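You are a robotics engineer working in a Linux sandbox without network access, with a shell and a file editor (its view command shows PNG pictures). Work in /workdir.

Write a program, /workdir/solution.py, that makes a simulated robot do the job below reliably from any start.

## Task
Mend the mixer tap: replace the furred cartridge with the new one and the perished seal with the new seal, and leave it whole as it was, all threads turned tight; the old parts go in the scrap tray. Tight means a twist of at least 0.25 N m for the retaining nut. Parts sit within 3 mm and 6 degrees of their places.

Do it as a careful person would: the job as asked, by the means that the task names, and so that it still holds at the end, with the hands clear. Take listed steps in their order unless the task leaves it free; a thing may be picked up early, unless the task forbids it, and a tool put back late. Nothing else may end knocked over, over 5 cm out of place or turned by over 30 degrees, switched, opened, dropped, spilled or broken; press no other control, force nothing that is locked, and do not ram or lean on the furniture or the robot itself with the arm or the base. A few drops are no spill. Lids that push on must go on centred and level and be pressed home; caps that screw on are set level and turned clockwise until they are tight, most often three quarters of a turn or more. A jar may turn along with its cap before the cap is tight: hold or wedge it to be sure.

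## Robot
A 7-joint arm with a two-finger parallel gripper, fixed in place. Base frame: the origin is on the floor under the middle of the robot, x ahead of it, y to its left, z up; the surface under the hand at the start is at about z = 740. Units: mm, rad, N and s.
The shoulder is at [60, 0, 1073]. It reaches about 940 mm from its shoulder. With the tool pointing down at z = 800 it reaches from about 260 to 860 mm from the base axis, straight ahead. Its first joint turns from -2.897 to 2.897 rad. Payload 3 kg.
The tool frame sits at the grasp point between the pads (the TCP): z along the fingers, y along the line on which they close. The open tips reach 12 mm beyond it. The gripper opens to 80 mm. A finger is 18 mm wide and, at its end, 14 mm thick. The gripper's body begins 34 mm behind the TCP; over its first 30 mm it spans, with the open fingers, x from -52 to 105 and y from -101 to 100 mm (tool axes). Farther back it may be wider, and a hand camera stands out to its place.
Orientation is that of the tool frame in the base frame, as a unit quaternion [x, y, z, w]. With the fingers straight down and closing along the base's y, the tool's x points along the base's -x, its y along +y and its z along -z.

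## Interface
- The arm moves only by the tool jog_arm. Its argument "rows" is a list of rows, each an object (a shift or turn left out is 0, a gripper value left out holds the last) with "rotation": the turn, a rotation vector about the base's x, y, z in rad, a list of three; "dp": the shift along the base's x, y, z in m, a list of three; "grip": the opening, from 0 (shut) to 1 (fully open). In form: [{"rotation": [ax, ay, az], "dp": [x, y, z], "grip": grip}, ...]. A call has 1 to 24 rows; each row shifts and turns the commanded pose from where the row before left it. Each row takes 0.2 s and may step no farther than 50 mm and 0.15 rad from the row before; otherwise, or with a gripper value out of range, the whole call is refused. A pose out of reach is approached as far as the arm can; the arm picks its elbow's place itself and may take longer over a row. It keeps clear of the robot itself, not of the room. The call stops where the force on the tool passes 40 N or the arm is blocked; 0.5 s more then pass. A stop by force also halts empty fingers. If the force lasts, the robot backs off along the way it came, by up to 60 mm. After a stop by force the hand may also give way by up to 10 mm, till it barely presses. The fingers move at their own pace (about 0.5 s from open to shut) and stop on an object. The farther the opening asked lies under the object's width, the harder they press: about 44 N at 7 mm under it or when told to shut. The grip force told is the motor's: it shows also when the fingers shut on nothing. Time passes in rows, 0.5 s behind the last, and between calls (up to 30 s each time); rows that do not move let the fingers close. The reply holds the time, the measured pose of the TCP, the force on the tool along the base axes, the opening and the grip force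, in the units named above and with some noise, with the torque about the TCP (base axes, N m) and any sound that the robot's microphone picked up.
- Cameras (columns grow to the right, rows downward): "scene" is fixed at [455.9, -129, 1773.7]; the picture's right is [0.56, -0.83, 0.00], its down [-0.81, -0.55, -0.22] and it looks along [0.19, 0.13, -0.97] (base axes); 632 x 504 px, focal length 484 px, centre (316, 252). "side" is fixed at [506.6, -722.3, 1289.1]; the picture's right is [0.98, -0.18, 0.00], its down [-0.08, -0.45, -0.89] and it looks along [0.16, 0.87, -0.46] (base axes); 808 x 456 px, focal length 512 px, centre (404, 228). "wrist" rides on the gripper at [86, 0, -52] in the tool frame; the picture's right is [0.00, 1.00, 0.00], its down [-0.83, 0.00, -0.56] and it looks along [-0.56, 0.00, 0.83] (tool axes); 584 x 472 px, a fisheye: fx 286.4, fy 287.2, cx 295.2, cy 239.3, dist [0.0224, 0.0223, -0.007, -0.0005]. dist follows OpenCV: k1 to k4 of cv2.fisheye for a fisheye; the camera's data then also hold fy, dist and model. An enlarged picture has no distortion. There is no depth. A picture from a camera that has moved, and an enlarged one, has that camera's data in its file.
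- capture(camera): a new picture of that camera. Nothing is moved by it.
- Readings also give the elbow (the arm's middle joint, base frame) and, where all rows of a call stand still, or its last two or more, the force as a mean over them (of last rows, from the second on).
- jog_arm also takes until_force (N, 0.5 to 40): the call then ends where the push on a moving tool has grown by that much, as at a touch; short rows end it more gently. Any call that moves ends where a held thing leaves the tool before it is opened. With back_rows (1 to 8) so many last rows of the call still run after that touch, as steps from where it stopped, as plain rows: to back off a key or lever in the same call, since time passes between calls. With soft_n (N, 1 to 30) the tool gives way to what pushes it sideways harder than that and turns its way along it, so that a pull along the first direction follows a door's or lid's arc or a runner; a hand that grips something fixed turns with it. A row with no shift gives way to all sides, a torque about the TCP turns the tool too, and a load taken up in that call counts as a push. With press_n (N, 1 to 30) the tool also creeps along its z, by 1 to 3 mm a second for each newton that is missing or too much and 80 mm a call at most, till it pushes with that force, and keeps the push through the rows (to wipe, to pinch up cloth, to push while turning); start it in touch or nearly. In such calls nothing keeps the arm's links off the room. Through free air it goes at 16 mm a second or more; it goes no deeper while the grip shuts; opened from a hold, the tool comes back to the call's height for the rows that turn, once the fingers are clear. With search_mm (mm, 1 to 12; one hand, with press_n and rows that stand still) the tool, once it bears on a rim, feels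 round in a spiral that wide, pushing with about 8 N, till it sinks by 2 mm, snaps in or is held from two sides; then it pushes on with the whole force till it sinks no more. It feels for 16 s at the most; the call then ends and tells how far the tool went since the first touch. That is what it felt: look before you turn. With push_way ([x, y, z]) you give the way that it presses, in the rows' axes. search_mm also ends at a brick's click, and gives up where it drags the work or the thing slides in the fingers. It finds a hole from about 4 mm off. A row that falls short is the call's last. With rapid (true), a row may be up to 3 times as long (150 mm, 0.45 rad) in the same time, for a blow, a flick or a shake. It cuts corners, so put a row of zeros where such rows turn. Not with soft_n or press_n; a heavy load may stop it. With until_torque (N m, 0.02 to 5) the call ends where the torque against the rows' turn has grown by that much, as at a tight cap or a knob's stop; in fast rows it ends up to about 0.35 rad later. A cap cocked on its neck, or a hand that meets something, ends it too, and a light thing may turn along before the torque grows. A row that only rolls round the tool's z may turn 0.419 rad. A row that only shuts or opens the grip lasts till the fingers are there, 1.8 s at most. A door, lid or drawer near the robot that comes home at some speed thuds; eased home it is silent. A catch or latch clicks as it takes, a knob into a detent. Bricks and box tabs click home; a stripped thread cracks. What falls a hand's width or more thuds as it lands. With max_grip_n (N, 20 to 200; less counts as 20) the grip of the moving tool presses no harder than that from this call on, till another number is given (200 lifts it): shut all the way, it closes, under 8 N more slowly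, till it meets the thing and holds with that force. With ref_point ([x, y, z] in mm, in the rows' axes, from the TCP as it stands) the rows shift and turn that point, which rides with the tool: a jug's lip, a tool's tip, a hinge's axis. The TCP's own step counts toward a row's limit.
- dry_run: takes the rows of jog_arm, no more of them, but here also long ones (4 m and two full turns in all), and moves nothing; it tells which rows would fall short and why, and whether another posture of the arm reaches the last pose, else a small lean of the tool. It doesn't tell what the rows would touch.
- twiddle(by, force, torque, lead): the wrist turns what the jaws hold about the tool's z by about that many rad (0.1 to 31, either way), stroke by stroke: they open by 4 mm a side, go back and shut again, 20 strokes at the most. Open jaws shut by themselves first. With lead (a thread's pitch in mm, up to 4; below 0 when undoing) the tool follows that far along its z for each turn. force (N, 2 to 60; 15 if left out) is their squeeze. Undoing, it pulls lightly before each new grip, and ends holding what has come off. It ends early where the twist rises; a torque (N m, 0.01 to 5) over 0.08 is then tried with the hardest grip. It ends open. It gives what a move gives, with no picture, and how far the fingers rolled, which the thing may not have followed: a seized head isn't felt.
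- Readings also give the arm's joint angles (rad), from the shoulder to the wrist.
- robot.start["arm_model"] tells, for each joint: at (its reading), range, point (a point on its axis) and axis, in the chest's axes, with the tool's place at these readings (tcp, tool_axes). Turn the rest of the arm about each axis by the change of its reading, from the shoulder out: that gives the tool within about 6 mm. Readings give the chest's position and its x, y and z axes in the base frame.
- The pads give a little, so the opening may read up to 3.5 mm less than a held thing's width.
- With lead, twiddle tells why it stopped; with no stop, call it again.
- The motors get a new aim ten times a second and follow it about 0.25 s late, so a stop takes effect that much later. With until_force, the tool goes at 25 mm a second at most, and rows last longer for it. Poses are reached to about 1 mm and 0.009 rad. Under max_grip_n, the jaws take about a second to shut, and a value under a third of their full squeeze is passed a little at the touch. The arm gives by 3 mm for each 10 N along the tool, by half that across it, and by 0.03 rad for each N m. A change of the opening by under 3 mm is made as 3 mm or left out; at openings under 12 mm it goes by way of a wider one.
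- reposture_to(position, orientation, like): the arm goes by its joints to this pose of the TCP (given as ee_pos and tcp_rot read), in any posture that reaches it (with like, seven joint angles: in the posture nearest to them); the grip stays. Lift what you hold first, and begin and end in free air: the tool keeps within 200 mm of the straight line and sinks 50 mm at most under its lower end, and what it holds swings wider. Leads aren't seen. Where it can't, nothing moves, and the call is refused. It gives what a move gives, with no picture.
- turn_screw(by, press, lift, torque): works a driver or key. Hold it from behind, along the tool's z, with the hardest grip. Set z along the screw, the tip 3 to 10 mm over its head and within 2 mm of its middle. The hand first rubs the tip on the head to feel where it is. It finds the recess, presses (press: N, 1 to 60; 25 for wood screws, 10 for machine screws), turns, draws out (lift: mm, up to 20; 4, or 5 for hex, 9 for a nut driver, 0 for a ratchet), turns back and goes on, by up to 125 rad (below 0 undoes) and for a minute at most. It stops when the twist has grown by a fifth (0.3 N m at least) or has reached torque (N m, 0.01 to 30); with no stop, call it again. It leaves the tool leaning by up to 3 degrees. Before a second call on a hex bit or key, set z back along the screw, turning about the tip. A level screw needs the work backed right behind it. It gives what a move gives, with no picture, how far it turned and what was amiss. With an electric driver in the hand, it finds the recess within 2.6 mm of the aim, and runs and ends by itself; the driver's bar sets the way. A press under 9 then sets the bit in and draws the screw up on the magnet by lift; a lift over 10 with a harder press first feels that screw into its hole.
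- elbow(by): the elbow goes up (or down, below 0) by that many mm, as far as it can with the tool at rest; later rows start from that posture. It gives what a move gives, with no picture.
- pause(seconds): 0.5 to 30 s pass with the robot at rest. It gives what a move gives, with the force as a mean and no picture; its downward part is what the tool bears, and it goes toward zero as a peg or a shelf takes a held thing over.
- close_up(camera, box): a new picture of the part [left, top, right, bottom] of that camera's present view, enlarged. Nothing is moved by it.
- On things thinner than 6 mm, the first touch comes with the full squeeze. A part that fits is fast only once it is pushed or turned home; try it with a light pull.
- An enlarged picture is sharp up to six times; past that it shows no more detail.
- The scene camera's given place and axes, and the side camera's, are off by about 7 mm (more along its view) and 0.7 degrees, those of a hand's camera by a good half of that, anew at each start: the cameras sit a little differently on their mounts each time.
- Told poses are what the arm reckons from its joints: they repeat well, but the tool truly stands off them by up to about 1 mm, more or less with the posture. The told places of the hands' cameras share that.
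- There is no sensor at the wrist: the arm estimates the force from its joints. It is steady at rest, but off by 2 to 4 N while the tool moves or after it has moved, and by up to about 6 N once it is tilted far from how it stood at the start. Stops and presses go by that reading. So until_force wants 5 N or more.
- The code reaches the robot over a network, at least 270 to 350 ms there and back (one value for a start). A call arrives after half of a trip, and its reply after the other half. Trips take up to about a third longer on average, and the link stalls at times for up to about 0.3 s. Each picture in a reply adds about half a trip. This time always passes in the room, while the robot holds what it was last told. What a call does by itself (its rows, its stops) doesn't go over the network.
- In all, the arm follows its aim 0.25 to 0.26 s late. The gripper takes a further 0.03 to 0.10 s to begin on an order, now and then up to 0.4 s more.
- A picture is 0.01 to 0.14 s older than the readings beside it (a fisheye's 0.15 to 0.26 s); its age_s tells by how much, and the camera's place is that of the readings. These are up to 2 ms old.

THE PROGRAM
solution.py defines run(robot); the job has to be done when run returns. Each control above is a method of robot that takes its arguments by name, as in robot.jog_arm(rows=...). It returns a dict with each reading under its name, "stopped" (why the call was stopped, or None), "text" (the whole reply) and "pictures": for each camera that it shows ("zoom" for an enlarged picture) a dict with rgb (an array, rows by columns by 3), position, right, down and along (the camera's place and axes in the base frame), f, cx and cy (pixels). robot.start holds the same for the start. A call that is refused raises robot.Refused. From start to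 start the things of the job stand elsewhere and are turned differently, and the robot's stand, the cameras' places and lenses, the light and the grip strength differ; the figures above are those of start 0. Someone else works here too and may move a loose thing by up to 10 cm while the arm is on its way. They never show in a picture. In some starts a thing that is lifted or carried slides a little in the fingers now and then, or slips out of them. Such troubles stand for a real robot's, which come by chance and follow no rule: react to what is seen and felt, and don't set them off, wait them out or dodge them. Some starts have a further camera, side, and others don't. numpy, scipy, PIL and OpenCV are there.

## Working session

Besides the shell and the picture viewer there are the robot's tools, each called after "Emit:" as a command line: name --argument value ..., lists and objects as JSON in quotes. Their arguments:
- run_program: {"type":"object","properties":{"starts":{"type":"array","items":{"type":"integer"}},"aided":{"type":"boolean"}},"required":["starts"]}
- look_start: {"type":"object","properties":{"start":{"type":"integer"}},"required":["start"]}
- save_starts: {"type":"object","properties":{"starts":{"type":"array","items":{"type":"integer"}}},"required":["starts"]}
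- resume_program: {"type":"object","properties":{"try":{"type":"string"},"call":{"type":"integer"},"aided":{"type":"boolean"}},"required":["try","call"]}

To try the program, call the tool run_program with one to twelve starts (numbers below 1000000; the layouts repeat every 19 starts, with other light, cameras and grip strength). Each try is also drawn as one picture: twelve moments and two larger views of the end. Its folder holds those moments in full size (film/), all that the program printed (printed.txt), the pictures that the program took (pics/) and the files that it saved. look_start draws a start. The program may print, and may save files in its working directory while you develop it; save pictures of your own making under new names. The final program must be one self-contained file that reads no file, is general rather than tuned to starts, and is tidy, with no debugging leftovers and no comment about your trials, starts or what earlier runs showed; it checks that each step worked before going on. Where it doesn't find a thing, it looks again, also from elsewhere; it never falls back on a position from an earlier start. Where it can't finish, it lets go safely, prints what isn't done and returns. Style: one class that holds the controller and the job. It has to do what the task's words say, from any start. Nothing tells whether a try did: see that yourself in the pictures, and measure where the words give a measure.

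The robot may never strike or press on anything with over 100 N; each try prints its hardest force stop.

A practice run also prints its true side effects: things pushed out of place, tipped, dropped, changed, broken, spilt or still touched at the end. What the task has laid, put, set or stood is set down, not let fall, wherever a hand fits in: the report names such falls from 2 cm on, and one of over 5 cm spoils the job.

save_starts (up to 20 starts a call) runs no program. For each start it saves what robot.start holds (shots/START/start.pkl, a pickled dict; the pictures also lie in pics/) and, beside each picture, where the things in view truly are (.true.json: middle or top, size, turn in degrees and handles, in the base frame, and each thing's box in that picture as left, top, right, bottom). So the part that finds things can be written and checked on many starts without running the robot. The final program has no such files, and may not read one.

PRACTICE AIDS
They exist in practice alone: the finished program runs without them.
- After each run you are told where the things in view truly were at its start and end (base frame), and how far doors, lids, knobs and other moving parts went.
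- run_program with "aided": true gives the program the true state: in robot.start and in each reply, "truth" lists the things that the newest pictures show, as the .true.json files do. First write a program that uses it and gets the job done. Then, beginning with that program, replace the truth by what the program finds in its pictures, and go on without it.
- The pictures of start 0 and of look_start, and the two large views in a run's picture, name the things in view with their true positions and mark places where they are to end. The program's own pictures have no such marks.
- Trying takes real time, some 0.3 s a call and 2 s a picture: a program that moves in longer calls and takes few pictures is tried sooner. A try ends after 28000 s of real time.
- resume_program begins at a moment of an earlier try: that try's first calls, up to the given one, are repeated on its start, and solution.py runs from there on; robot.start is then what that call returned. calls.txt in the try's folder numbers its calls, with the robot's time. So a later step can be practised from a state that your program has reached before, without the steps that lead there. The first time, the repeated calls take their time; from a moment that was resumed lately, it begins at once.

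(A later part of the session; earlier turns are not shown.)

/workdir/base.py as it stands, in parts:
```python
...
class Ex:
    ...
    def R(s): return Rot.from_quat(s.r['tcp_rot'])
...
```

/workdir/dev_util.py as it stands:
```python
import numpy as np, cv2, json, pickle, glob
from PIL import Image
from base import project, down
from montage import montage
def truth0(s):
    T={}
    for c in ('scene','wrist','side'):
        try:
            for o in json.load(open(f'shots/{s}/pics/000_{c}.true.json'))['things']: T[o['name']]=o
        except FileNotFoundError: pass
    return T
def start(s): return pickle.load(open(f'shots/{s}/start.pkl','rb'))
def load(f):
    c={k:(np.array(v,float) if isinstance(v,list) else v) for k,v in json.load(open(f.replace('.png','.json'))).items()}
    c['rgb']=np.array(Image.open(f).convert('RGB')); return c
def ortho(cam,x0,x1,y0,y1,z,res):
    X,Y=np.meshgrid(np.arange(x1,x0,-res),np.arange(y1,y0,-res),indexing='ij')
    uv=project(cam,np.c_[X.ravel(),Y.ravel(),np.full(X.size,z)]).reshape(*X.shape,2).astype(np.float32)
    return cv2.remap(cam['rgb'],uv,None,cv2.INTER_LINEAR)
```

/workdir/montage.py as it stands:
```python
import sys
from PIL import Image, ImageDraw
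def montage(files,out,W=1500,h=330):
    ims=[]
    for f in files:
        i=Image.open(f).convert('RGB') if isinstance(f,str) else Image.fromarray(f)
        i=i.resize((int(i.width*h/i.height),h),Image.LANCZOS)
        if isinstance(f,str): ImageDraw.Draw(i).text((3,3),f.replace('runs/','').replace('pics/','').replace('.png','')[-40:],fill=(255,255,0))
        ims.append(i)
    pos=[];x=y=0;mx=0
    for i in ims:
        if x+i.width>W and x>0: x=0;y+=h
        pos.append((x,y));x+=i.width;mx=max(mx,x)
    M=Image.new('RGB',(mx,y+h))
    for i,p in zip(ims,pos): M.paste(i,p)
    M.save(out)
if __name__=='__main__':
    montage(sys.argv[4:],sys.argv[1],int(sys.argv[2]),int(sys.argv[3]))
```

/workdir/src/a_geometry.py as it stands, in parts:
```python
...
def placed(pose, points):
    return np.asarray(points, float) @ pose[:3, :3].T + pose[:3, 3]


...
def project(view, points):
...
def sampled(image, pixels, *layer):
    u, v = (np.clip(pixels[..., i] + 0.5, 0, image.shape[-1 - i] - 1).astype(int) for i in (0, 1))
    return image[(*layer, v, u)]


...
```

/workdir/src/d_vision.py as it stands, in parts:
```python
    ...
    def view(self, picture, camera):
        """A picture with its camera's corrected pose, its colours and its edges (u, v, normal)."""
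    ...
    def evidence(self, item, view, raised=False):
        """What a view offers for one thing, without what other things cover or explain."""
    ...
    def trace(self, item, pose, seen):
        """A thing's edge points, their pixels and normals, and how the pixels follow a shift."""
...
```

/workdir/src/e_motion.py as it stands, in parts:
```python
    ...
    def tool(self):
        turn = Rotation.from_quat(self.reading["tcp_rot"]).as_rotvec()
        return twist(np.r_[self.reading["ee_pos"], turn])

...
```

Emit:
run_program --starts '[0,14]' --aided true

```text
start 0: the program ran to its end; ended at 1123 s after 434 calls; force stops 0; side effects: none; picture: runs/018_start0/film.png
truly, at the start (base frame, mm): new cartridge middle [637.0, -55.0, 776.0], turned 141.0 degrees; new seal middle [639.0, -239.0, 765.0], turned -99.0 degrees; trim dome middle [738.0, 40.0, 873.0], turned -90.0 degrees; mixer handle middle [709.0, 40.0, 902.0], turned -90.0 degrees; scrap top [763.0, 310.0, 744.0], turned -92.0 degrees; spares block middle [643.0, -211.0, 753.0], turned -99.0 degrees
truly, at the end (base frame, mm): new cartridge middle [637.0, -55.0, 776.0], turned 141.0 degrees; new seal middle [639.0, -239.0, 765.0], turned -99.0 degrees; retaining nut middle [536.0, 100.0, 750.0], turned 90.0 degrees; trim dome middle [538.0, -21.0, 755.0], turned -90.0 degrees; mixer handle middle [598.0, 200.0, 747.0], turned -90.0 degrees; furred cartridge middle [723.0, 320.0, 771.0], turned -94.0 degrees; perished seal middle [775.0, 309.0, 746.0], turned -92.0 degrees; scrap top [763.0, 311.0, 744.0], turned -92.0 degrees
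Looking for the furred cartridge.
Setback: the arm did not get through: out of reach.
Looking for the furred cartridge.
Setback: the arm did not get through: out of reach.
Looking for the furred cartridge.
Setback: the arm did not get through: out of reach.
Looking for the furred cartridge.
Setback: the arm did not get through: out of reach.
Looking for the furred cartridge.
Setback: the arm did not get through: out of reach.
Looking for the furred cartridge.
Setback: the fingers missed the furred cartridge.
Setback: the fingers missed the furred cartridge.
Looking for the furred cartridge.
Setback: the arm did not get through: out of reach.
Not done: scrap the furred cartridge, fit the new cartridge, fit the new seal, fit the retaining nut, fit the trim dome, fit the handle.

start 14: the program ran to its end; ended at 280 s after 89 calls; force stops 0; side effects: none; picture: runs/018_start14/film.png
truly, at the start (base frame, mm): new cartridge middle [762.0, -455.0, 776.0], turned -84.0 degrees; new seal middle [436.0, -536.0, 765.0], turned -121.0 degrees; trim dome middle [656.0, -458.0, 873.0], turned -135.0 degrees; mixer handle middle [636.0, -438.0, 902.0], turned -135.0 degrees; scrap top [744.0, -324.0, 744.0], turned -121.0 degrees
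truly, at the end (base frame, mm): new cartridge middle [762.0, -455.0, 776.0], turned -84.0 degrees; new seal middle [436.0, -536.0, 765.0], turned -121.0 degrees; trim dome middle [656.0, -458.0, 873.0], turned -135.0 degrees; mixer handle middle [636.0, -438.0, 902.0], turned -135.0 degrees; scrap top [744.0, -324.0, 744.0], turned -121.0 degrees; spares block middle [451.0, -512.0, 753.0], turned -121.0 degrees
Setback: there is no clear way for the hand.
Setback: there is no clear way for the hand.
Setback: there is no clear way for the hand.
Setback: there is no clear way for the hand.
Setback: there is no clear way for the hand.
Setback: there is no clear way for the hand.
Setback: there is no clear way for the hand.
Setback: there is no clear way for the hand.
Not done: find the tap, find the spares and the scrap tray, take off the handle, take off the trim dome, take off the retaining nut, scrap the perished seal, scrap the furred cartridge, fit the new cartridge, fit the new seal, fit the retaining nut, fit the trim dome, fit the handle.
```

```bash
cd /workdir && grep '^##' runs/018_start0/trace.txt | cut -c1-170 | head -90; tail -22 runs/018_start14/trace.txt | cut -c1-200
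```

```text
## 28 14 cal [-3.7  0.8  3.2 -0.  -0.  -0.   5.2 -1.3  1.2  0. ] 31 0.25
## 31 15 survey leaflet [920.5 -37.1 873.8] tilt 61 ERR [-22.5  -3.1   0.8] 0 [0.78]
## 31 16 survey scrap tray [759.4 308.7 753.7] tilt 0 ERR [-3.6 -1.3 -0.3] 0 [0.76]
## 31 17 survey spares block [ 643.1 -211.9  753.7] tilt 0 ERR [ 0.1 -0.9  0.7] 0 [0.79]
## 31 17 survey new cartridge [634.8 -54.  777.9] tilt 8 ERR [-2.2  1.   1.9] 0 [0.65]
## 34 17 confirm handle [708.5  39.7 902.6] tilt 0 ERR [-0.5 -0.3  0.6] 0 0.88
## 34 18 take handle [708.5  39.7 902.6] tilt 0 [737.5  39.9 909.1] [0. 5.] 59
## 40 18 hold handle [709.5  39.5 900.7] tilt 2 ERR [ 0.5 -0.5 -1.3] 0 0.79 [-1.4 -0.3  0.6]
## 40 18 axis [1.6 0.2]
## 42 18 set down handle [710.1  39.2 932.8] tilt 2 [623.4 199.1 760.4] [ 0. -9.]
## 50 19 confirm handle [596.1 199.1 747.8] tilt 13 ERR [-1.9 -0.9  0.8] 13 0.9
## 53 19 confirm trim dome [737.   39.5 873.8] tilt 0 ERR [-1.  -0.5  0.8] 0 0.79
## 53 21 take trim dome [737.   39.5 873.8] tilt 0 [737.   39.5 877.7] [0. 0.] 67
## 59 22 hold trim dome [736.7  39.7 873.6] tilt 1 ERR [-1.3 -0.3  0.6] 0 0.71 [ 0.4 -0.2  0.2]
## 59 22 axis [-0.6  0.3]
## 61 22 set down trim dome [736.7  39.4 905.2] tilt 1 [537.3 -21.1 758.2] [-0.  0.]
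## 69 22 confirm trim dome [536.7 -21.2 755.6] tilt 0 ERR [-1.3 -0.2  0.6] 0 0.93
## 72 23 confirm retaining nut [737.2  39.7 870.5] tilt 0 ERR [-0.8 -0.3  0.5] 0 0.75
## 72 26 take retaining nut [737.2  39.7 870.5] tilt 0 [737.1  39.7 876.9] [0. 0.] 58.5
## 78 26 hold retaining nut [736.3  39.6 871. ] tilt 1 ERR [-1.7 -0.4  1. ] 0 0.7 [ 1.  -0.3 -0.5]
## 78 26 axis [-1.3  0.2]
## 83 26 set down retaining nut [738.   41.  913.4] tilt 1 [536.9  98.9 756.3] [-0.  0.]
## 92 27 confirm retaining nut [534.1  99.4 751.4] tilt 1 ERR [-1.9 -0.6  1.4] 0 0.93
## 95 27 confirm perished seal [737.2  39.5 873.1] tilt 0 ERR [-0.8 -0.5  1.1] 0 0.74
## 95 29 take perished seal [737.2  39.5 873.1] tilt 0 [737.2  39.5 883.2] [0. 0.] 47.5
## 101 29 hold perished seal [731.3  39.  870.3] tilt 22 ERR [-6.7  0.  -3.7] 0 0.54 [6.8 0.  2.6]
## 101 29 axis [-6.8 -0.4]
## 107 30 tray scrap tray [768.2 310.  753.8] tilt 0 ERR [ 5.2 -0.  -0.2] 0 0.54
## 107 30 set down perished seal [753.8 308.  813.5] tilt 22 [771.9 309.9 763.1] [-2. -7.]
## 114 30 confirm perished seal [774.9 308.7 743.8] tilt 13 ERR [-0.1 -0.3 -2.2] 0 0.74
## 117 31 confirm furred cartridge [737.5  39.1 869.9] tilt 0 ERR [-0.5  0.1 -0.1] 0 0.78
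## 117 31 take furred cartridge [737.5  39.1 869.9] tilt 0 [737.2  39.1 884.3] [0. 0.] 36.5
## 123 31 hold furred cartridge [728.1  38.8 872.5] tilt 8 ERR [-9.9 -0.2  2.5] 0 0.5 [14.2 -0.4 -3. ]
## 123 31 axis [-14.1  -0.5]
## 128 32 tray scrap tray [761.5 310.1 753.9] tilt 0 ERR [-1.5 -0.9 -0.1] 0 0.63
## 128 32 set down furred cartridge [776.5 309.8 852. ] tilt 8 [750.2 311.  793.3] [-2. -8.]
## 135 32 confirm furred cartridge [734.5 315.3 785.2] tilt 2 ERR [11.5 -4.7 14.2] 62 0.18
## 138 33 confirm furred cartridge [744.6 314.  785.2] tilt 0 ERR [21.6 -6.  14.2] 62 0.1
## 144 38 examine furred cartridge [736.5 316.5 753.5] tilt 88 ERR [ 13.5  -3.5 -17.5] 62 0.4
## 147 39 examine furred cartridge [719.1 345.4 777. ] tilt 82 ERR [-3.9 25.4  6. ] 62 0.4
## 147 39 examined furred cartridge [720.4 344.4 775.1] tilt 84 ERR [-2.6 24.4  4.1] 62 0.29
## 150 41 examine furred cartridge [724.7 318.3 773.1] tilt 87 ERR [ 1.7 -1.7  2.1] 62 0.35
## 153 42 examine furred cartridge [739.9 310.9 776.1] tilt 89 ERR [16.9 -9.1  5.1] 62 0.44
## 153 42 examined furred cartridge [724.2 317.6 773.9] tilt 83 ERR [ 1.2 -2.4  2.9] 62 0.36
## 159 50 examine furred cartridge [724.9 319.9 767.5] tilt 85 ERR [ 1.9 -0.1 -3.5] 62 0.43
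## 162 51 examine furred cartridge [720.4 311.3 759.9] tilt 91 ERR [ -2.6  -8.7 -11.1] 62 0.44
## 162 51 examined furred cartridge [724.6 319.9 768.2] tilt 79 ERR [ 1.6 -0.1 -2.8] 62 0.33
## 165 52 examine furred cartridge [734.2 324.7 757. ] tilt 89 ERR [ 11.2   4.7 -14. ] 62 0.44
## 168 53 examine furred cartridge [736.7 314.3 752. ] tilt 89 ERR [ 13.7  -5.7 -19. ] 62 0.38
## 168 54 examined furred cartridge [733.9 324.7 757.3] tilt 88 ERR [ 10.9   4.7 -13.7] 62 0.27
## 172 55 examine furred cartridge [605.2 849.4 786.1] tilt 88 ERR [-117.8  529.4   15.1] 62 0.37
## 172 55 examined furred cartridge [604.8 848.8 787. ] tilt 88 ERR [-118.2  528.8   16. ] 62 0.37
## 175 56 examine furred cartridge [720.6  39.  869.4] tilt 3 ERR [  -2.4 -281.    98.4] 62 0.46
## 178 57 examine furred cartridge [745.3  37.4 869.2] tilt 86 ERR [  22.3 -282.6   98.2] 62 0.53
## 178 58 examined furred cartridge [745.2  37.2 869.3] tilt 84 ERR [  22.2 -282.8   98.3] 62 0.41
## 181 59 examine furred cartridge [739.7  60.4 893.7] tilt 90 ERR [  16.7 -259.6  122.7] 62 0.34
## 184 60 examine furred cartridge [730.7  51.9 894.9] tilt 90 ERR [   7.7 -268.1  123.9] 62 0.38
## 184 60 examined furred cartridge [739.5  60.3 893.9] tilt 90 ERR [  16.5 -259.7  122.9] 62 0.24
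## 187 61 examine furred cartridge [701.5  33.8 881.6] tilt 85 ERR [ -21.5 -286.2  110.6] 62 0.38
## 190 61 examine furred cartridge [700.3  56.6 890.1] tilt 1 ERR [ -22.7 -263.4  119.1] 62 0.32
## 190 62 examined furred cartridge [702.5  34.2 881.6] tilt 83 ERR [ -20.5 -285.8  110.6] 62 0.26
## 194 70 examined furred cartridge 0
## 194 70 examined furred cartridge 0
## 198 71 examine furred cartridge [734.8 305.  754.6] tilt 89 ERR [ 11.8 -15.  -16.4] 62 0.36
## 201 73 examine furred cartridge [719.7 328.8 762.4] tilt 90 ERR [-3.3  8.8 -8.6] 62 0.45
## 201 73 examined furred cartridge [720.3 330.2 760.3] tilt 89 ERR [ -2.7  10.2 -10.7] 62 0.35
## 202 74 SETBACK RuntimeError: the arm did not get through: out of reach
## 209 79 examine furred cartridge [734.1 319.2 757.4] tilt 88 ERR [ 11.1  -0.8 -13.6] 62 0.41
## 212 80 examine furred cartridge [728.8 313.1 762.7] tilt 86 ERR [ 5.8 -6.9 -8.3] 62 0.45
## 212 80 examined furred cartridge [733.1 319.7 758.7] tilt 87 ERR [ 10.1  -0.3 -12.3] 62 0.28
## 215 81 examine furred cartridge [783.7 297.3 760.9] tilt 90 ERR [ 60.7 -22.7 -10.1] 62 0.24
## 221 89 examine furred cartridge [212.1 209.5 760.3] tilt 86 ERR [-510.9 -110.5  -10.7] 62 0.43
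## 224 91 examine furred cartridge [238.9 220.8 753.2] tilt 86 ERR [-484.1  -99.2  -17.8] 62 0.2
## 224 91 examined furred cartridge [236.4 219.2 754.5] tilt 91 ERR [-486.6 -100.8  -16.5] 62 0.15
## 227 93 examine furred cartridge [784.8 310.  752.5] tilt 95 ERR [ 61.8 -10.  -18.5] 62 0.22
## 230 95 examine furred cartridge [728.5 320.3 764.7] tilt 84 ERR [ 5.5  0.3 -6.3] 62 0.46
## 233 96 examine furred cartridge [725.1 323.1 774.5] tilt 87 ERR [2.1 3.1 3.5] 62 0.43
## 233 96 examined furred cartridge [727.2 319.9 766.4] tilt 82 ERR [ 4.2 -0.1 -4.6] 62 0.33
## 236 98 examine furred cartridge [719.4  39.8 869.6] tilt 3 ERR [  -3.6 -280.2   98.6] 62 0.41
## 239 99 examine furred cartridge [745.9  39.5 869. ] tilt 87 ERR [  22.9 -280.5   98. ] 62 0.44
## 239 99 examined furred cartridge [745.4  39.8 868.4] tilt 85 ERR [  22.4 -280.2   97.4] 62 0.37
## 242 100 examine furred cartridge [728.1  36.  892.8] tilt 87 ERR [   5.1 -284.   121.8] 62 0.38
## 245 102 examine furred cartridge [722.1  55.3 894.4] tilt 91 ERR [  -0.9 -264.7  123.4] 62 0.36
## 245 102 examined furred cartridge [721.7  55.4 896.2] tilt 90 ERR [  -1.3 -264.6  125.2] 62 0.26
## 248 104 examine furred cartridge [704.   39.3 881.6] tilt 94 ERR [ -19.  -280.7  110.6] 62 0.45
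## 251 105 examine furred cartridge [702.3  55.8 872.6] tilt 88 ERR [ -20.7 -264.2  101.6] 62 0.31
## 251 105 examined furred cartridge [705.9  39.1 880. ] tilt 96 ERR [ -17.1 -280.9  109. ] 62 0.36
## 255 118 examined furred cartridge 0
## 259 120 examine furred cartridge [729.7 312.  762.8] tilt 86 ERR [ 6.7 -8.  -8.2] 62 0.4
## 262 121 examine furred cartridge [719.6 327.4 761.9] tilt 91 ERR [-3.4  7.4 -9.1] 62 0.44
71 jog_arm {'rows': 1} 233.1 [527.6, -363.3, 1084.5] [0.5, 0.5, -0.9] 80.1 [-0.271, 0.133, -0.408, 1.878, 0.058, 1.141, -0.099]
72 capture {'camera': 'wrist'}
73 jog_arm {'rows': 9} 237.7 [636.7, -430.0, 1009.7] [-0.1, -0.6, -1.0] 80.1 [-0.363, 0.62, -0.374, 1.379, 0.227, 1.178, 0.021]
74 jog_arm {'rows': 1} 238.7 [636.6, -429.9, 1009.7] [-0.1, -0.6, -1.0] 80.1 [-0.363, 0.62, -0.374, 1.379, 0.227, 1.178, 0.021]
75 capture {'camera': 'wrist'}
76 jog_arm {'rows': 14} 242.9 [457.7, -269.4, 969.1] [0.2, 0.3, -1.2] 80.1 [-0.178, -0.065, -0.415, 2.428, -0.044, 0.764, 0.216]
## 76 121 SETBACK RuntimeError: there is no clear way for the hand
77 jog_arm {'rows': 3} 244.3 [457.7, -269.4, 969.1] [0.1, 0.2, -1.2] 80.1 [-0.178, -0.063, -0.415, 2.428, -0.044, 0.766, 0.216]
78 jog_arm {'rows': 10} 247.2 [551.3, -148.7, 1085.1] [1.7, -0.6, -0.5] 80.1 [-0.03, -0.119, -0.257, 2.168, -0.033, 1.084, -0.003]
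79 jog_arm {'rows': 1} 248.2 [551.4, -148.9, 1084.2] [2.4, -1.2, -0.8] 80.1 [-0.03, -0.117, -0.257, 2.168, -0.031, 1.084, -0.003]
80 capture {'camera': 'wrist'}
81 jog_arm {'rows': 10} 264.9 [527.7, -362.7, 1084.3] [-0.4, -0.5, -0.9] 80.1 [-0.234, 0.134, -0.445, 1.88, 0.061, 1.14, -0.103]
82 jog_arm {'rows': 1} 265.9 [527.8, -362.5, 1084.3] [-0.4, -0.5, -0.8] 80.1 [-0.234, 0.134, -0.445, 1.88, 0.061, 1.14, -0.103]
83 capture {'camera': 'wrist'}
84 jog_arm {'rows': 9} 270.4 [637.8, -430.1, 1010.2] [0.0, 0.1, -0.9] 80.1 [-0.319, 0.635, -0.435, 1.367, 0.265, 1.192, 0.007]
85 jog_arm {'rows': 1} 271.4 [637.8, -430.0, 1010.4] [0.0, 0.1, -0.9] 80.1 [-0.319, 0.635, -0.435, 1.368, 0.264, 1.19, 0.007]
86 capture {'camera': 'wrist'}
87 jog_arm {'rows': 14} 275.7 [458.5, -269.3, 969.2] [0.6, 0.4, -0.8] 80.1 [-0.101, -0.063, -0.492, 2.424, -0.054, 0.768, 0.229]
## 87 136 SETBACK RuntimeError: there is no clear way for the hand
88 jog_arm {'rows': 3} 277.1 [458.6, -269.4, 969.3] [0.6, 0.4, -0.7] 80.1 [-0.101, -0.063, -0.492, 2.424, -0.054, 0.768, 0.229]
89 jog_arm {'rows': 8} 279.5 [431.2, -253.4, 1083.9] [-0.1, -0.2, -1.5] 80.1 [-0.126, -0.344, -0.442, 2.37, -0.166, 1.082, 0.07]
## 89 136 END 279.5
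```

```bash
cd /workdir && d=runs/018_start0; python3 montage.py tmp/m1.png 1600 400 $d/o*_hold.jpg $d/o0095* $d/o0114* $d/o0117* $d/o0135* $d/o0147* $d/o0178* $d/o0172*
```

```text
(no output)
```

View /workdir/tmp/m1.png

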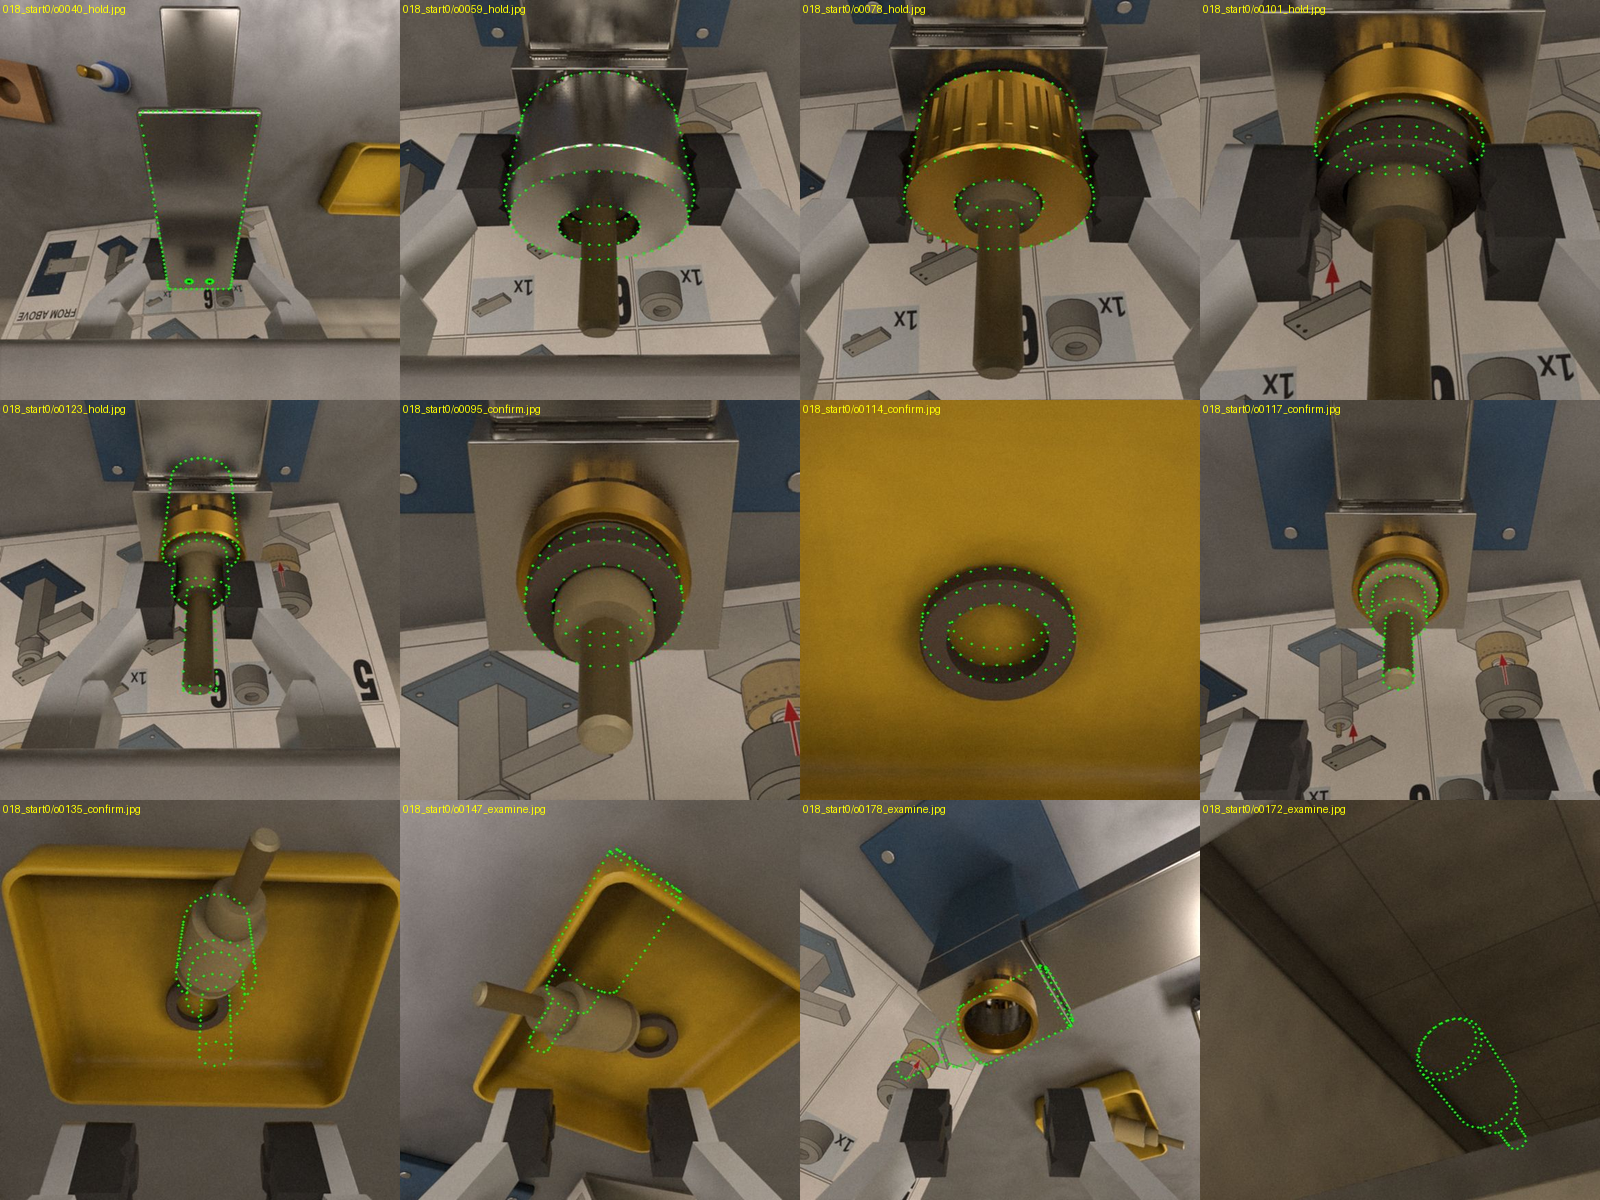

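```bash
cd /workdir && grep -B3 -m4 'SETBACK' runs/018_start0/trace.txt | cut -c1-220; grep -v '^##' runs/018_start0/trace.txt | sed -n 1,135p | cut -c1-170 | awk 'NR%3==0'
```

```text
## 201 73 examine furred cartridge [719.7 328.8 762.4] tilt 90 ERR [-3.3  8.8 -8.6] 62 0.45
## 201 73 examined furred cartridge [720.3 330.2 760.3] tilt 89 ERR [ -2.7  10.2 -10.7] 62 0.35
202 jog_arm {'rows': 22} 515.3 [303.7, 126.7, 892.4] [-0.3, 1.1, -0.3] 27.5 [-0.314, -0.796, 1.107, 3.032, 1.018, 0.85, -0.579]
## 202 74 SETBACK RuntimeError: the arm did not get through: out of reach
--
## 270 125 examine furred cartridge [214.2 -32.2 759.9] tilt 85 ERR [-508.8 -352.2  -11.1] 62 0.14
## 270 126 examined furred cartridge [238.3 -37.4 752.6] tilt 88 ERR [-484.7 -357.4  -18.4] 62 0.29
271 jog_arm {'rows': 18} 690.9 [262.7, -72.7, 946.0] [-0.9, 0.4, 0.6] 27.5 [-1.747, -1.716, 1.124, 3.033, 1.265, 2.183, -2.852]
## 271 126 SETBACK RuntimeError: the arm did not get through: out of reach
272 jog_arm {'rows': 3} 692.4 [262.6, -72.7, 946.0] [-0.9, 0.4, 0.6] 27.5 [-1.749, -1.714, 1.124, 3.033, 1.265, 2.183, -2.852]
273 jog_arm {'rows': 18} 694.0 [270.9, -66.2, 946.1] [-1.3, 0.7, 0.6] 27.5 [-1.71, -1.73, 1.131, 3.032, 1.293, 2.187, -2.784]
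## 273 126 SETBACK RuntimeError: the arm did not get through: out of reach
274 jog_arm {'rows': 3} 695.5 [271.0, -66.3, 946.1] [-1.2, 0.6, 0.6] 27.5 [-1.71, -1.73, 1.131, 3.032, 1.293, 2.187, -2.786]
275 jog_arm {'rows': 18} 697.2 [287.3, -53.3, 947.5] [-1.4, 1.0, 0.2] 27.5 [-1.611, -1.723, 1.131, 3.032, 1.34, 2.142, -2.634]
## 275 127 SETBACK RuntimeError: the arm did not get through: out of reach
3 capture {'camera': 'wrist'}
6 capture {'camera': 'wrist'}
9 capture {'camera': 'wrist'}
12 capture {'camera': 'wrist'}
15 capture {'camera': 'wrist'}
18 capture {'camera': 'wrist'}
21 capture {'camera': 'wrist'}
24 jog_arm {'rows': 1} 50.2 [731.7, 41.3, 964.4] [0.0, 1.0, 0.9] 80.0 [-0.183, 0.499, 0.288, 1.672, -0.168, 0.997, -1.318]
27 jog_arm {'rows': 1} 55.9 [731.4, 40.9, 948.6] [0.3, -0.3, 0.1] 80.0 [0.024, 0.497, 0.042, 1.693, -0.023, 0.948, 0.086]
30 jog_arm {'rows': 1} 61.1 [607.3, 32.6, 1085.2] [0.0, 0.9, -0.2] 80.0 [0.005, -0.007, 0.054, 2.04, -0.002, 1.11, 0.01]
33 jog_arm {'rows': 1} 68.3 [707.5, 39.0, 967.0] [0.4, 0.3, 0.2] 80.0 [0.019, 0.405, 0.045, 1.789, -0.019, 0.944, 0.068]
36 jog_arm {'rows': 5} 72.5 [741.0, 40.2, 957.9] [0.1, 0.9, 0.6] 58.9 [0.024, 0.567, 0.044, 1.534, -0.023, 1.126, 0.066]
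39 jog_arm {'rows': 1} 78.2 [736.9, 40.0, 909.1] [-0.3, 0.5, 1.1] 38.1 [0.024, 0.616, 0.04, 1.588, -0.024, 1.025, 0.07]
42 jog_arm {'rows': 2} 82.1 [737.5, 39.7, 941.2] [0.9, 0.8, -0.6] 38.1 [0.024, 0.576, 0.042, 1.569, -0.023, 1.084, 0.068]
45 jog_arm {'rows': 8, 'until_force': 6} 92.5 [623.2, 199.6, 762.7] [-0.3, 0.6, 0.1] 38.1 [0.351, 0.642, -0.016, 2.093, -0.148, 0.272, 0.478] stopped in row 7: the force 
48 jog_arm {'rows': 6} 98.0 [598.5, 198.9, 812.9] [-0.1, 1.0, 0.2] 50.2 [0.284, 0.499, 0.066, 2.121, -0.065, 0.527, 0.394]
51 jog_arm {'rows': 18} 104.3 [736.8, 39.5, 938.6] [0.0, 0.3, -0.3] 50.2 [0.045, 0.529, 0.016, 1.667, -0.012, 0.948, 0.063]
54 jog_arm {'rows': 3} 110.0 [736.8, 39.7, 938.5] [0.1, 0.3, -0.2] 67.2 [0.045, 0.531, 0.016, 1.667, -0.012, 0.946, 0.063]
57 jog_arm {'rows': 3} 116.2 [736.8, 40.0, 877.6] [-0.3, 1.3, 0.9] 46.1 [0.047, 0.62, 0.014, 1.689, -0.014, 0.834, 0.065]
60 jog_arm {'rows': 5} 119.8 [736.6, 39.8, 889.2] [0.5, 1.4, 0.0] 46.1 [0.045, 0.6, 0.016, 1.688, -0.012, 0.855, 0.063] pop
63 jog_arm {'rows': 2} 128.1 [536.5, -21.2, 772.6] [0.4, 1.0, 0.1] 46.1 [-0.037, 0.426, -0.005, 2.442, 0.002, 0.276, -0.047]
66 jog_arm {'rows': 4} 133.4 [535.9, -20.9, 808.7] [-0.6, 0.3, 1.0] 58.2 [-0.037, 0.319, -0.007, 2.466, 0.0, 0.358, -0.047]
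69 close_up {'camera': 'wrist', 'box': [199, 154, 390, 346]}
72 close_up {'camera': 'wrist', 'box': [209, 163, 379, 332]}
75 jog_arm {'rows': 11, 'until_force': 7} 151.7 [737.9, 39.6, 877.0] [0.5, 0.7, 0.9] 58.2 [0.042, 0.627, 0.017, 1.677, -0.012, 0.846, 0.063]
78 close_up {'camera': 'wrist', 'box': [186, 240, 403, 457]}
81 jog_arm {'rows': 3} 242.2 [737.2, 40.1, 887.7] [0.2, 0.6, 0.8] 38.1 [-0.499, 0.731, 0.67, 1.663, -0.555, 0.941, -3.461]
84 jog_arm {'rows': 24} 251.2 [615.5, 75.6, 903.6] [0.7, 0.8, 0.4] 38.1 [-0.262, 0.3, 0.398, 2.173, -0.168, 0.702, -1.288]
87 jog_arm {'rows': 8, 'until_force': 6} 260.7 [535.9, 99.9, 758.0] [0.6, 0.5, 1.2] 38.1 [0.124, 0.483, 0.063, 2.398, -0.115, 0.264, 0.286] stopped in row 6: the force on
90 jog_arm {'rows': 5} 265.8 [533.8, 99.1, 816.3] [0.0, 0.4, 0.7] 50.2 [0.099, 0.314, 0.094, 2.443, -0.079, 0.387, 0.267]
93 jog_arm {'rows': 14} 271.3 [737.2, 38.9, 937.8] [-0.6, 1.4, 0.0] 50.2 [0.002, 0.532, 0.065, 1.667, -0.04, 0.944, 0.086]
96 jog_arm {'rows': 3} 276.3 [737.2, 39.0, 937.8] [-0.5, 1.3, 0.4] 47.4 [0.002, 0.532, 0.065, 1.667, -0.04, 0.944, 0.086]
99 jog_arm {'rows': 3} 282.8 [736.7, 39.0, 883.6] [1.1, 0.4, 0.8] 26.2 [0.005, 0.611, 0.059, 1.691, -0.047, 0.843, 0.089]
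102 jog_arm {'rows': 5} 286.2 [736.6, 38.7, 896.0] [0.1, 1.8, -0.1] 26.2 [0.005, 0.59, 0.061, 1.688, -0.045, 0.866, 0.087]
105 jog_arm {'rows': 3} 295.1 [759.2, 307.7, 826.8] [0.2, 0.8, 0.3] 26.2 [0.36, 0.997, 0.084, 1.157, -0.082, 0.991, 0.483]
108 jog_arm {'rows': 6} 298.9 [771.6, 309.1, 777.3] [-1.2, 1.2, -0.2] 26.2 [0.391, 1.065, 0.038, 1.197, -0.124, 0.77, 0.525]
111 jog_arm {'rows': 4} 304.8 [765.3, 308.9, 807.1] [0.0, 1.9, 0.9] 38.4 [0.393, 0.983, 0.038, 1.269, -0.122, 0.78, 0.527]
114 close_up {'camera': 'wrist', 'box': [225, 180, 363, 318]}
117 close_up {'camera': 'wrist', 'box': [179, 134, 412, 366]}
120 jog_arm {'rows': 11, 'until_force': 7} 322.5 [736.5, 39.2, 885.1] [0.5, 0.4, 2.4] 35.2 [0.023, 0.606, 0.04, 1.691, -0.035, 0.843, 0.075]
123 close_up {'camera': 'wrist', 'box': [150, 182, 439, 472]}
126 jog_arm {'rows': 18} 333.7 [785.3, 310.3, 865.3] [-0.1, 0.2, 1.5] 15.7 [0.368, 1.073, 0.07, 0.913, -0.072, 1.161, 0.456]
129 jog_arm {'rows': 7} 337.9 [749.7, 310.8, 808.3] [0.4, 1.6, -0.6] 15.7 [0.415, 0.932, 0.023, 1.361, -0.127, 0.737, 0.545]
132 jog_arm {'rows': 4} 343.0 [742.9, 311.9, 848.8] [0.6, 0.3, 0.7] 27.5 [0.419, 0.838, 0.026, 1.417, -0.124, 0.773, 0.545]
135 close_up {'camera': 'wrist', 'box': [177, 131, 411, 365]}
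```

```bash
cd /workdir && cat > tmp/off.py <<'E'
import sys,time,pickle,glob; sys.path.insert(0,'/workdir')
from montage import montage
from dev_util import truth0,start
from PIL import Image
exec(''.join(open(f).read() for f in sorted(glob.glob('/workdir/src/[a-y]_*.py'))))
np.set_printoptions(precision=1,suppress=True,linewidth=200)
class Off(TapMender):
    def note(s,*a,**k): pass
    def can_follow(s,*a): return True
    def load(s,l,camera=None):
        s.reading=dict(ee_pos=l['p'],tcp_rot=l['q'],gripper_width=l['w']); s.aim=s.tool
        p=l['pic']; camera=camera or l.get('camera') or ('wrist' if norm(p['position']-s.tool[:3,3])<130 else 'scene')
        if 'poses' in l:
            s.mount,s.table,s.grey,s.hold=l['mount'],l['table'],dict(l['grey']),l['hold']; s.held=l['held'] and s.by(l['held'])
            for t in s.things: t.pose=l['poses'][t.name]
        s.grey.setdefault(camera,np.median(p['rgb'][p['rgb'].max(2)>20],axis=0)); v=s.view(p,camera)
        if v.dist is not None and camera=='wrist': s.wide=v
        return v
    def reset(s):
        s.grey={}; s.mount=np.eye(4); s.held=None
        for t in s.things: t.pose=None
    def by(s,n): return {t.name:t for t in s.things}[{'mixer handle':'handle','tap leaflet':'leaflet'}.get(n,n)]
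    def draw(s,item,pose,view,o=None,c=(0,255,0)):
        o=view.rgb.astype(np.uint8) if o is None else o
        for u,v in s.trace(item,pose,view)[1]: cv2.circle(o,(int(u*16),int(v*16)),18,c,-1,cv2.LINE_AA,4)
        return o
t0=time.time(); m=Off(SimpleNamespace(start=start(0)))
RUNS=[f'runs/015_start{s}' for s in (1,2,3,5,10,14)]+[f'runs/016_start{s}' for s in (0,4,6,7,9,12,13,16)]
M=pickle.load(open('tmp/mounts.pkl','rb'))
def log(r): return pickle.load(open(r+'/log.pkl','rb'))
E
cat > tmp/t2.py <<'E'
from off import *
D=pickle.load(open('tmp/zooms.pkl','rb')); R={}
for r in RUNS[6:]:
    L=log(r); m.reset(); m.load([l for l in L if l['tag']=='over'][0]); m.mount=M[r][0]; m.tap.pose=M[r][1]
    for rr,n,views,T,s in D:
        if rr!=r: continue
        it=m.by(n)
        for l in [l for l in L if l['tag']=='zoom '+n]:
            seen=m.evidence(it,m.load(l)); px=project(seen,placed(T,it.skin)); ok=sampled(seen.hidden,px)==0
            R.setdefault(n,[]).append((round(sampled(seen.coloured,px).sum()/(1+ok.sum()),2).item(),*np.percentile(sampled(seen.hue,px),[20,80]).round().astype(int).tolist(),*(100*np.percentile(sampled(seen.saturation,px),[20,80])).round().astype(int).tolist()))
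for n,v in R.items(): print(n,v)
E
python3 tmp/t2.py
```

```text
mixer handle [(0.93, 37, 46, 10, 23), (0.93, 34, 226, 2, 16), (0.92, 38, 44, 9, 21), (0.94, 37, 225, 2, 14), (0.95, 44, 94, 3, 13), (0.95, 46, 200, 2, 11), (1.0, 44, 50, 10, 18), (0.99, 44, 51, 8, 16), (0.92, 44, 54, 6, 18), (0.94, 50, 227, 2, 13), (0.99, 44, 51, 10, 18), (0.99, 43, 57, 6, 22), (0.99, 43, 49, 10, 16), (0.99, 41, 66, 5, 20), (1.0, 41, 46, 10, 17), (0.99, 38, 46, 7, 22)]
trim dome [(1.0, 36, 112, 2, 14), (0.98, 38, 220, 2, 12), (1.0, 40, 53, 4, 19), (1.0, 39, 60, 4, 17), (1.0, 46, 176, 2, 13), (0.99, 46, 208, 3, 13), (1.0, 47, 106, 4, 14), (0.93, 45, 166, 2, 14), (1.0, 46, 157, 3, 15), (1.0, 46, 208, 3, 18), (0.99, 47, 170, 3, 13), (1.0, 47, 202, 3, 11), (1.0, 44, 89, 4, 18), (1.0, 44, 79, 4, 17), (0.81, 31, 66, 4, 33), (0.62, 32, 47, 10, 60)]
retaining nut [(0.81, 39, 41, 47, 84), (0.79, 39, 42, 48, 77), (0.8, 39, 42, 45, 82), (0.81, 39, 42, 52, 79), (0.87, 41, 43, 65, 82), (0.9, 41, 43, 66, 84), (0.85, 41, 42, 53, 86), (0.89, 41, 43, 59, 83), (0.8, 41, 42, 44, 82), (0.83, 41, 42, 55, 80), (0.78, 40, 42, 46, 84), (0.8, 41, 42, 50, 79), (0.78, 40, 42, 46, 84), (0.84, 40, 42, 54, 80)]
perished seal [(0.82, 24, 30, 8, 24), (0.84, 22, 34, 13, 26), (0.73, 26, 30, 6, 25), (0.91, 26, 33, 13, 26), (0.8, 28, 34, 10, 26), (0.87, 29, 38, 13, 28), (0.76, 30, 37, 5, 23), (0.78, 28, 38, 10, 24), (0.91, 31, 36, 11, 27), (0.93, 31, 37, 14, 32), (0.78, 30, 44, 27, 65), (0.8, 31, 42, 26, 68), (0.8, 27, 31, 11, 24), (0.78, 28, 42, 8, 25)]
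furred cartridge [(0.95, 42, 45, 28, 38), (0.94, 42, 45, 31, 41), (0.94, 42, 45, 29, 37), (0.94, 42, 45, 30, 41), (0.88, 44, 47, 32, 39), (0.91, 44, 47, 33, 41), (0.9, 45, 47, 32, 37), (0.93, 45, 47, 32, 38), (0.87, 43, 47, 32, 40), (0.92, 43, 46, 32, 42)]
```

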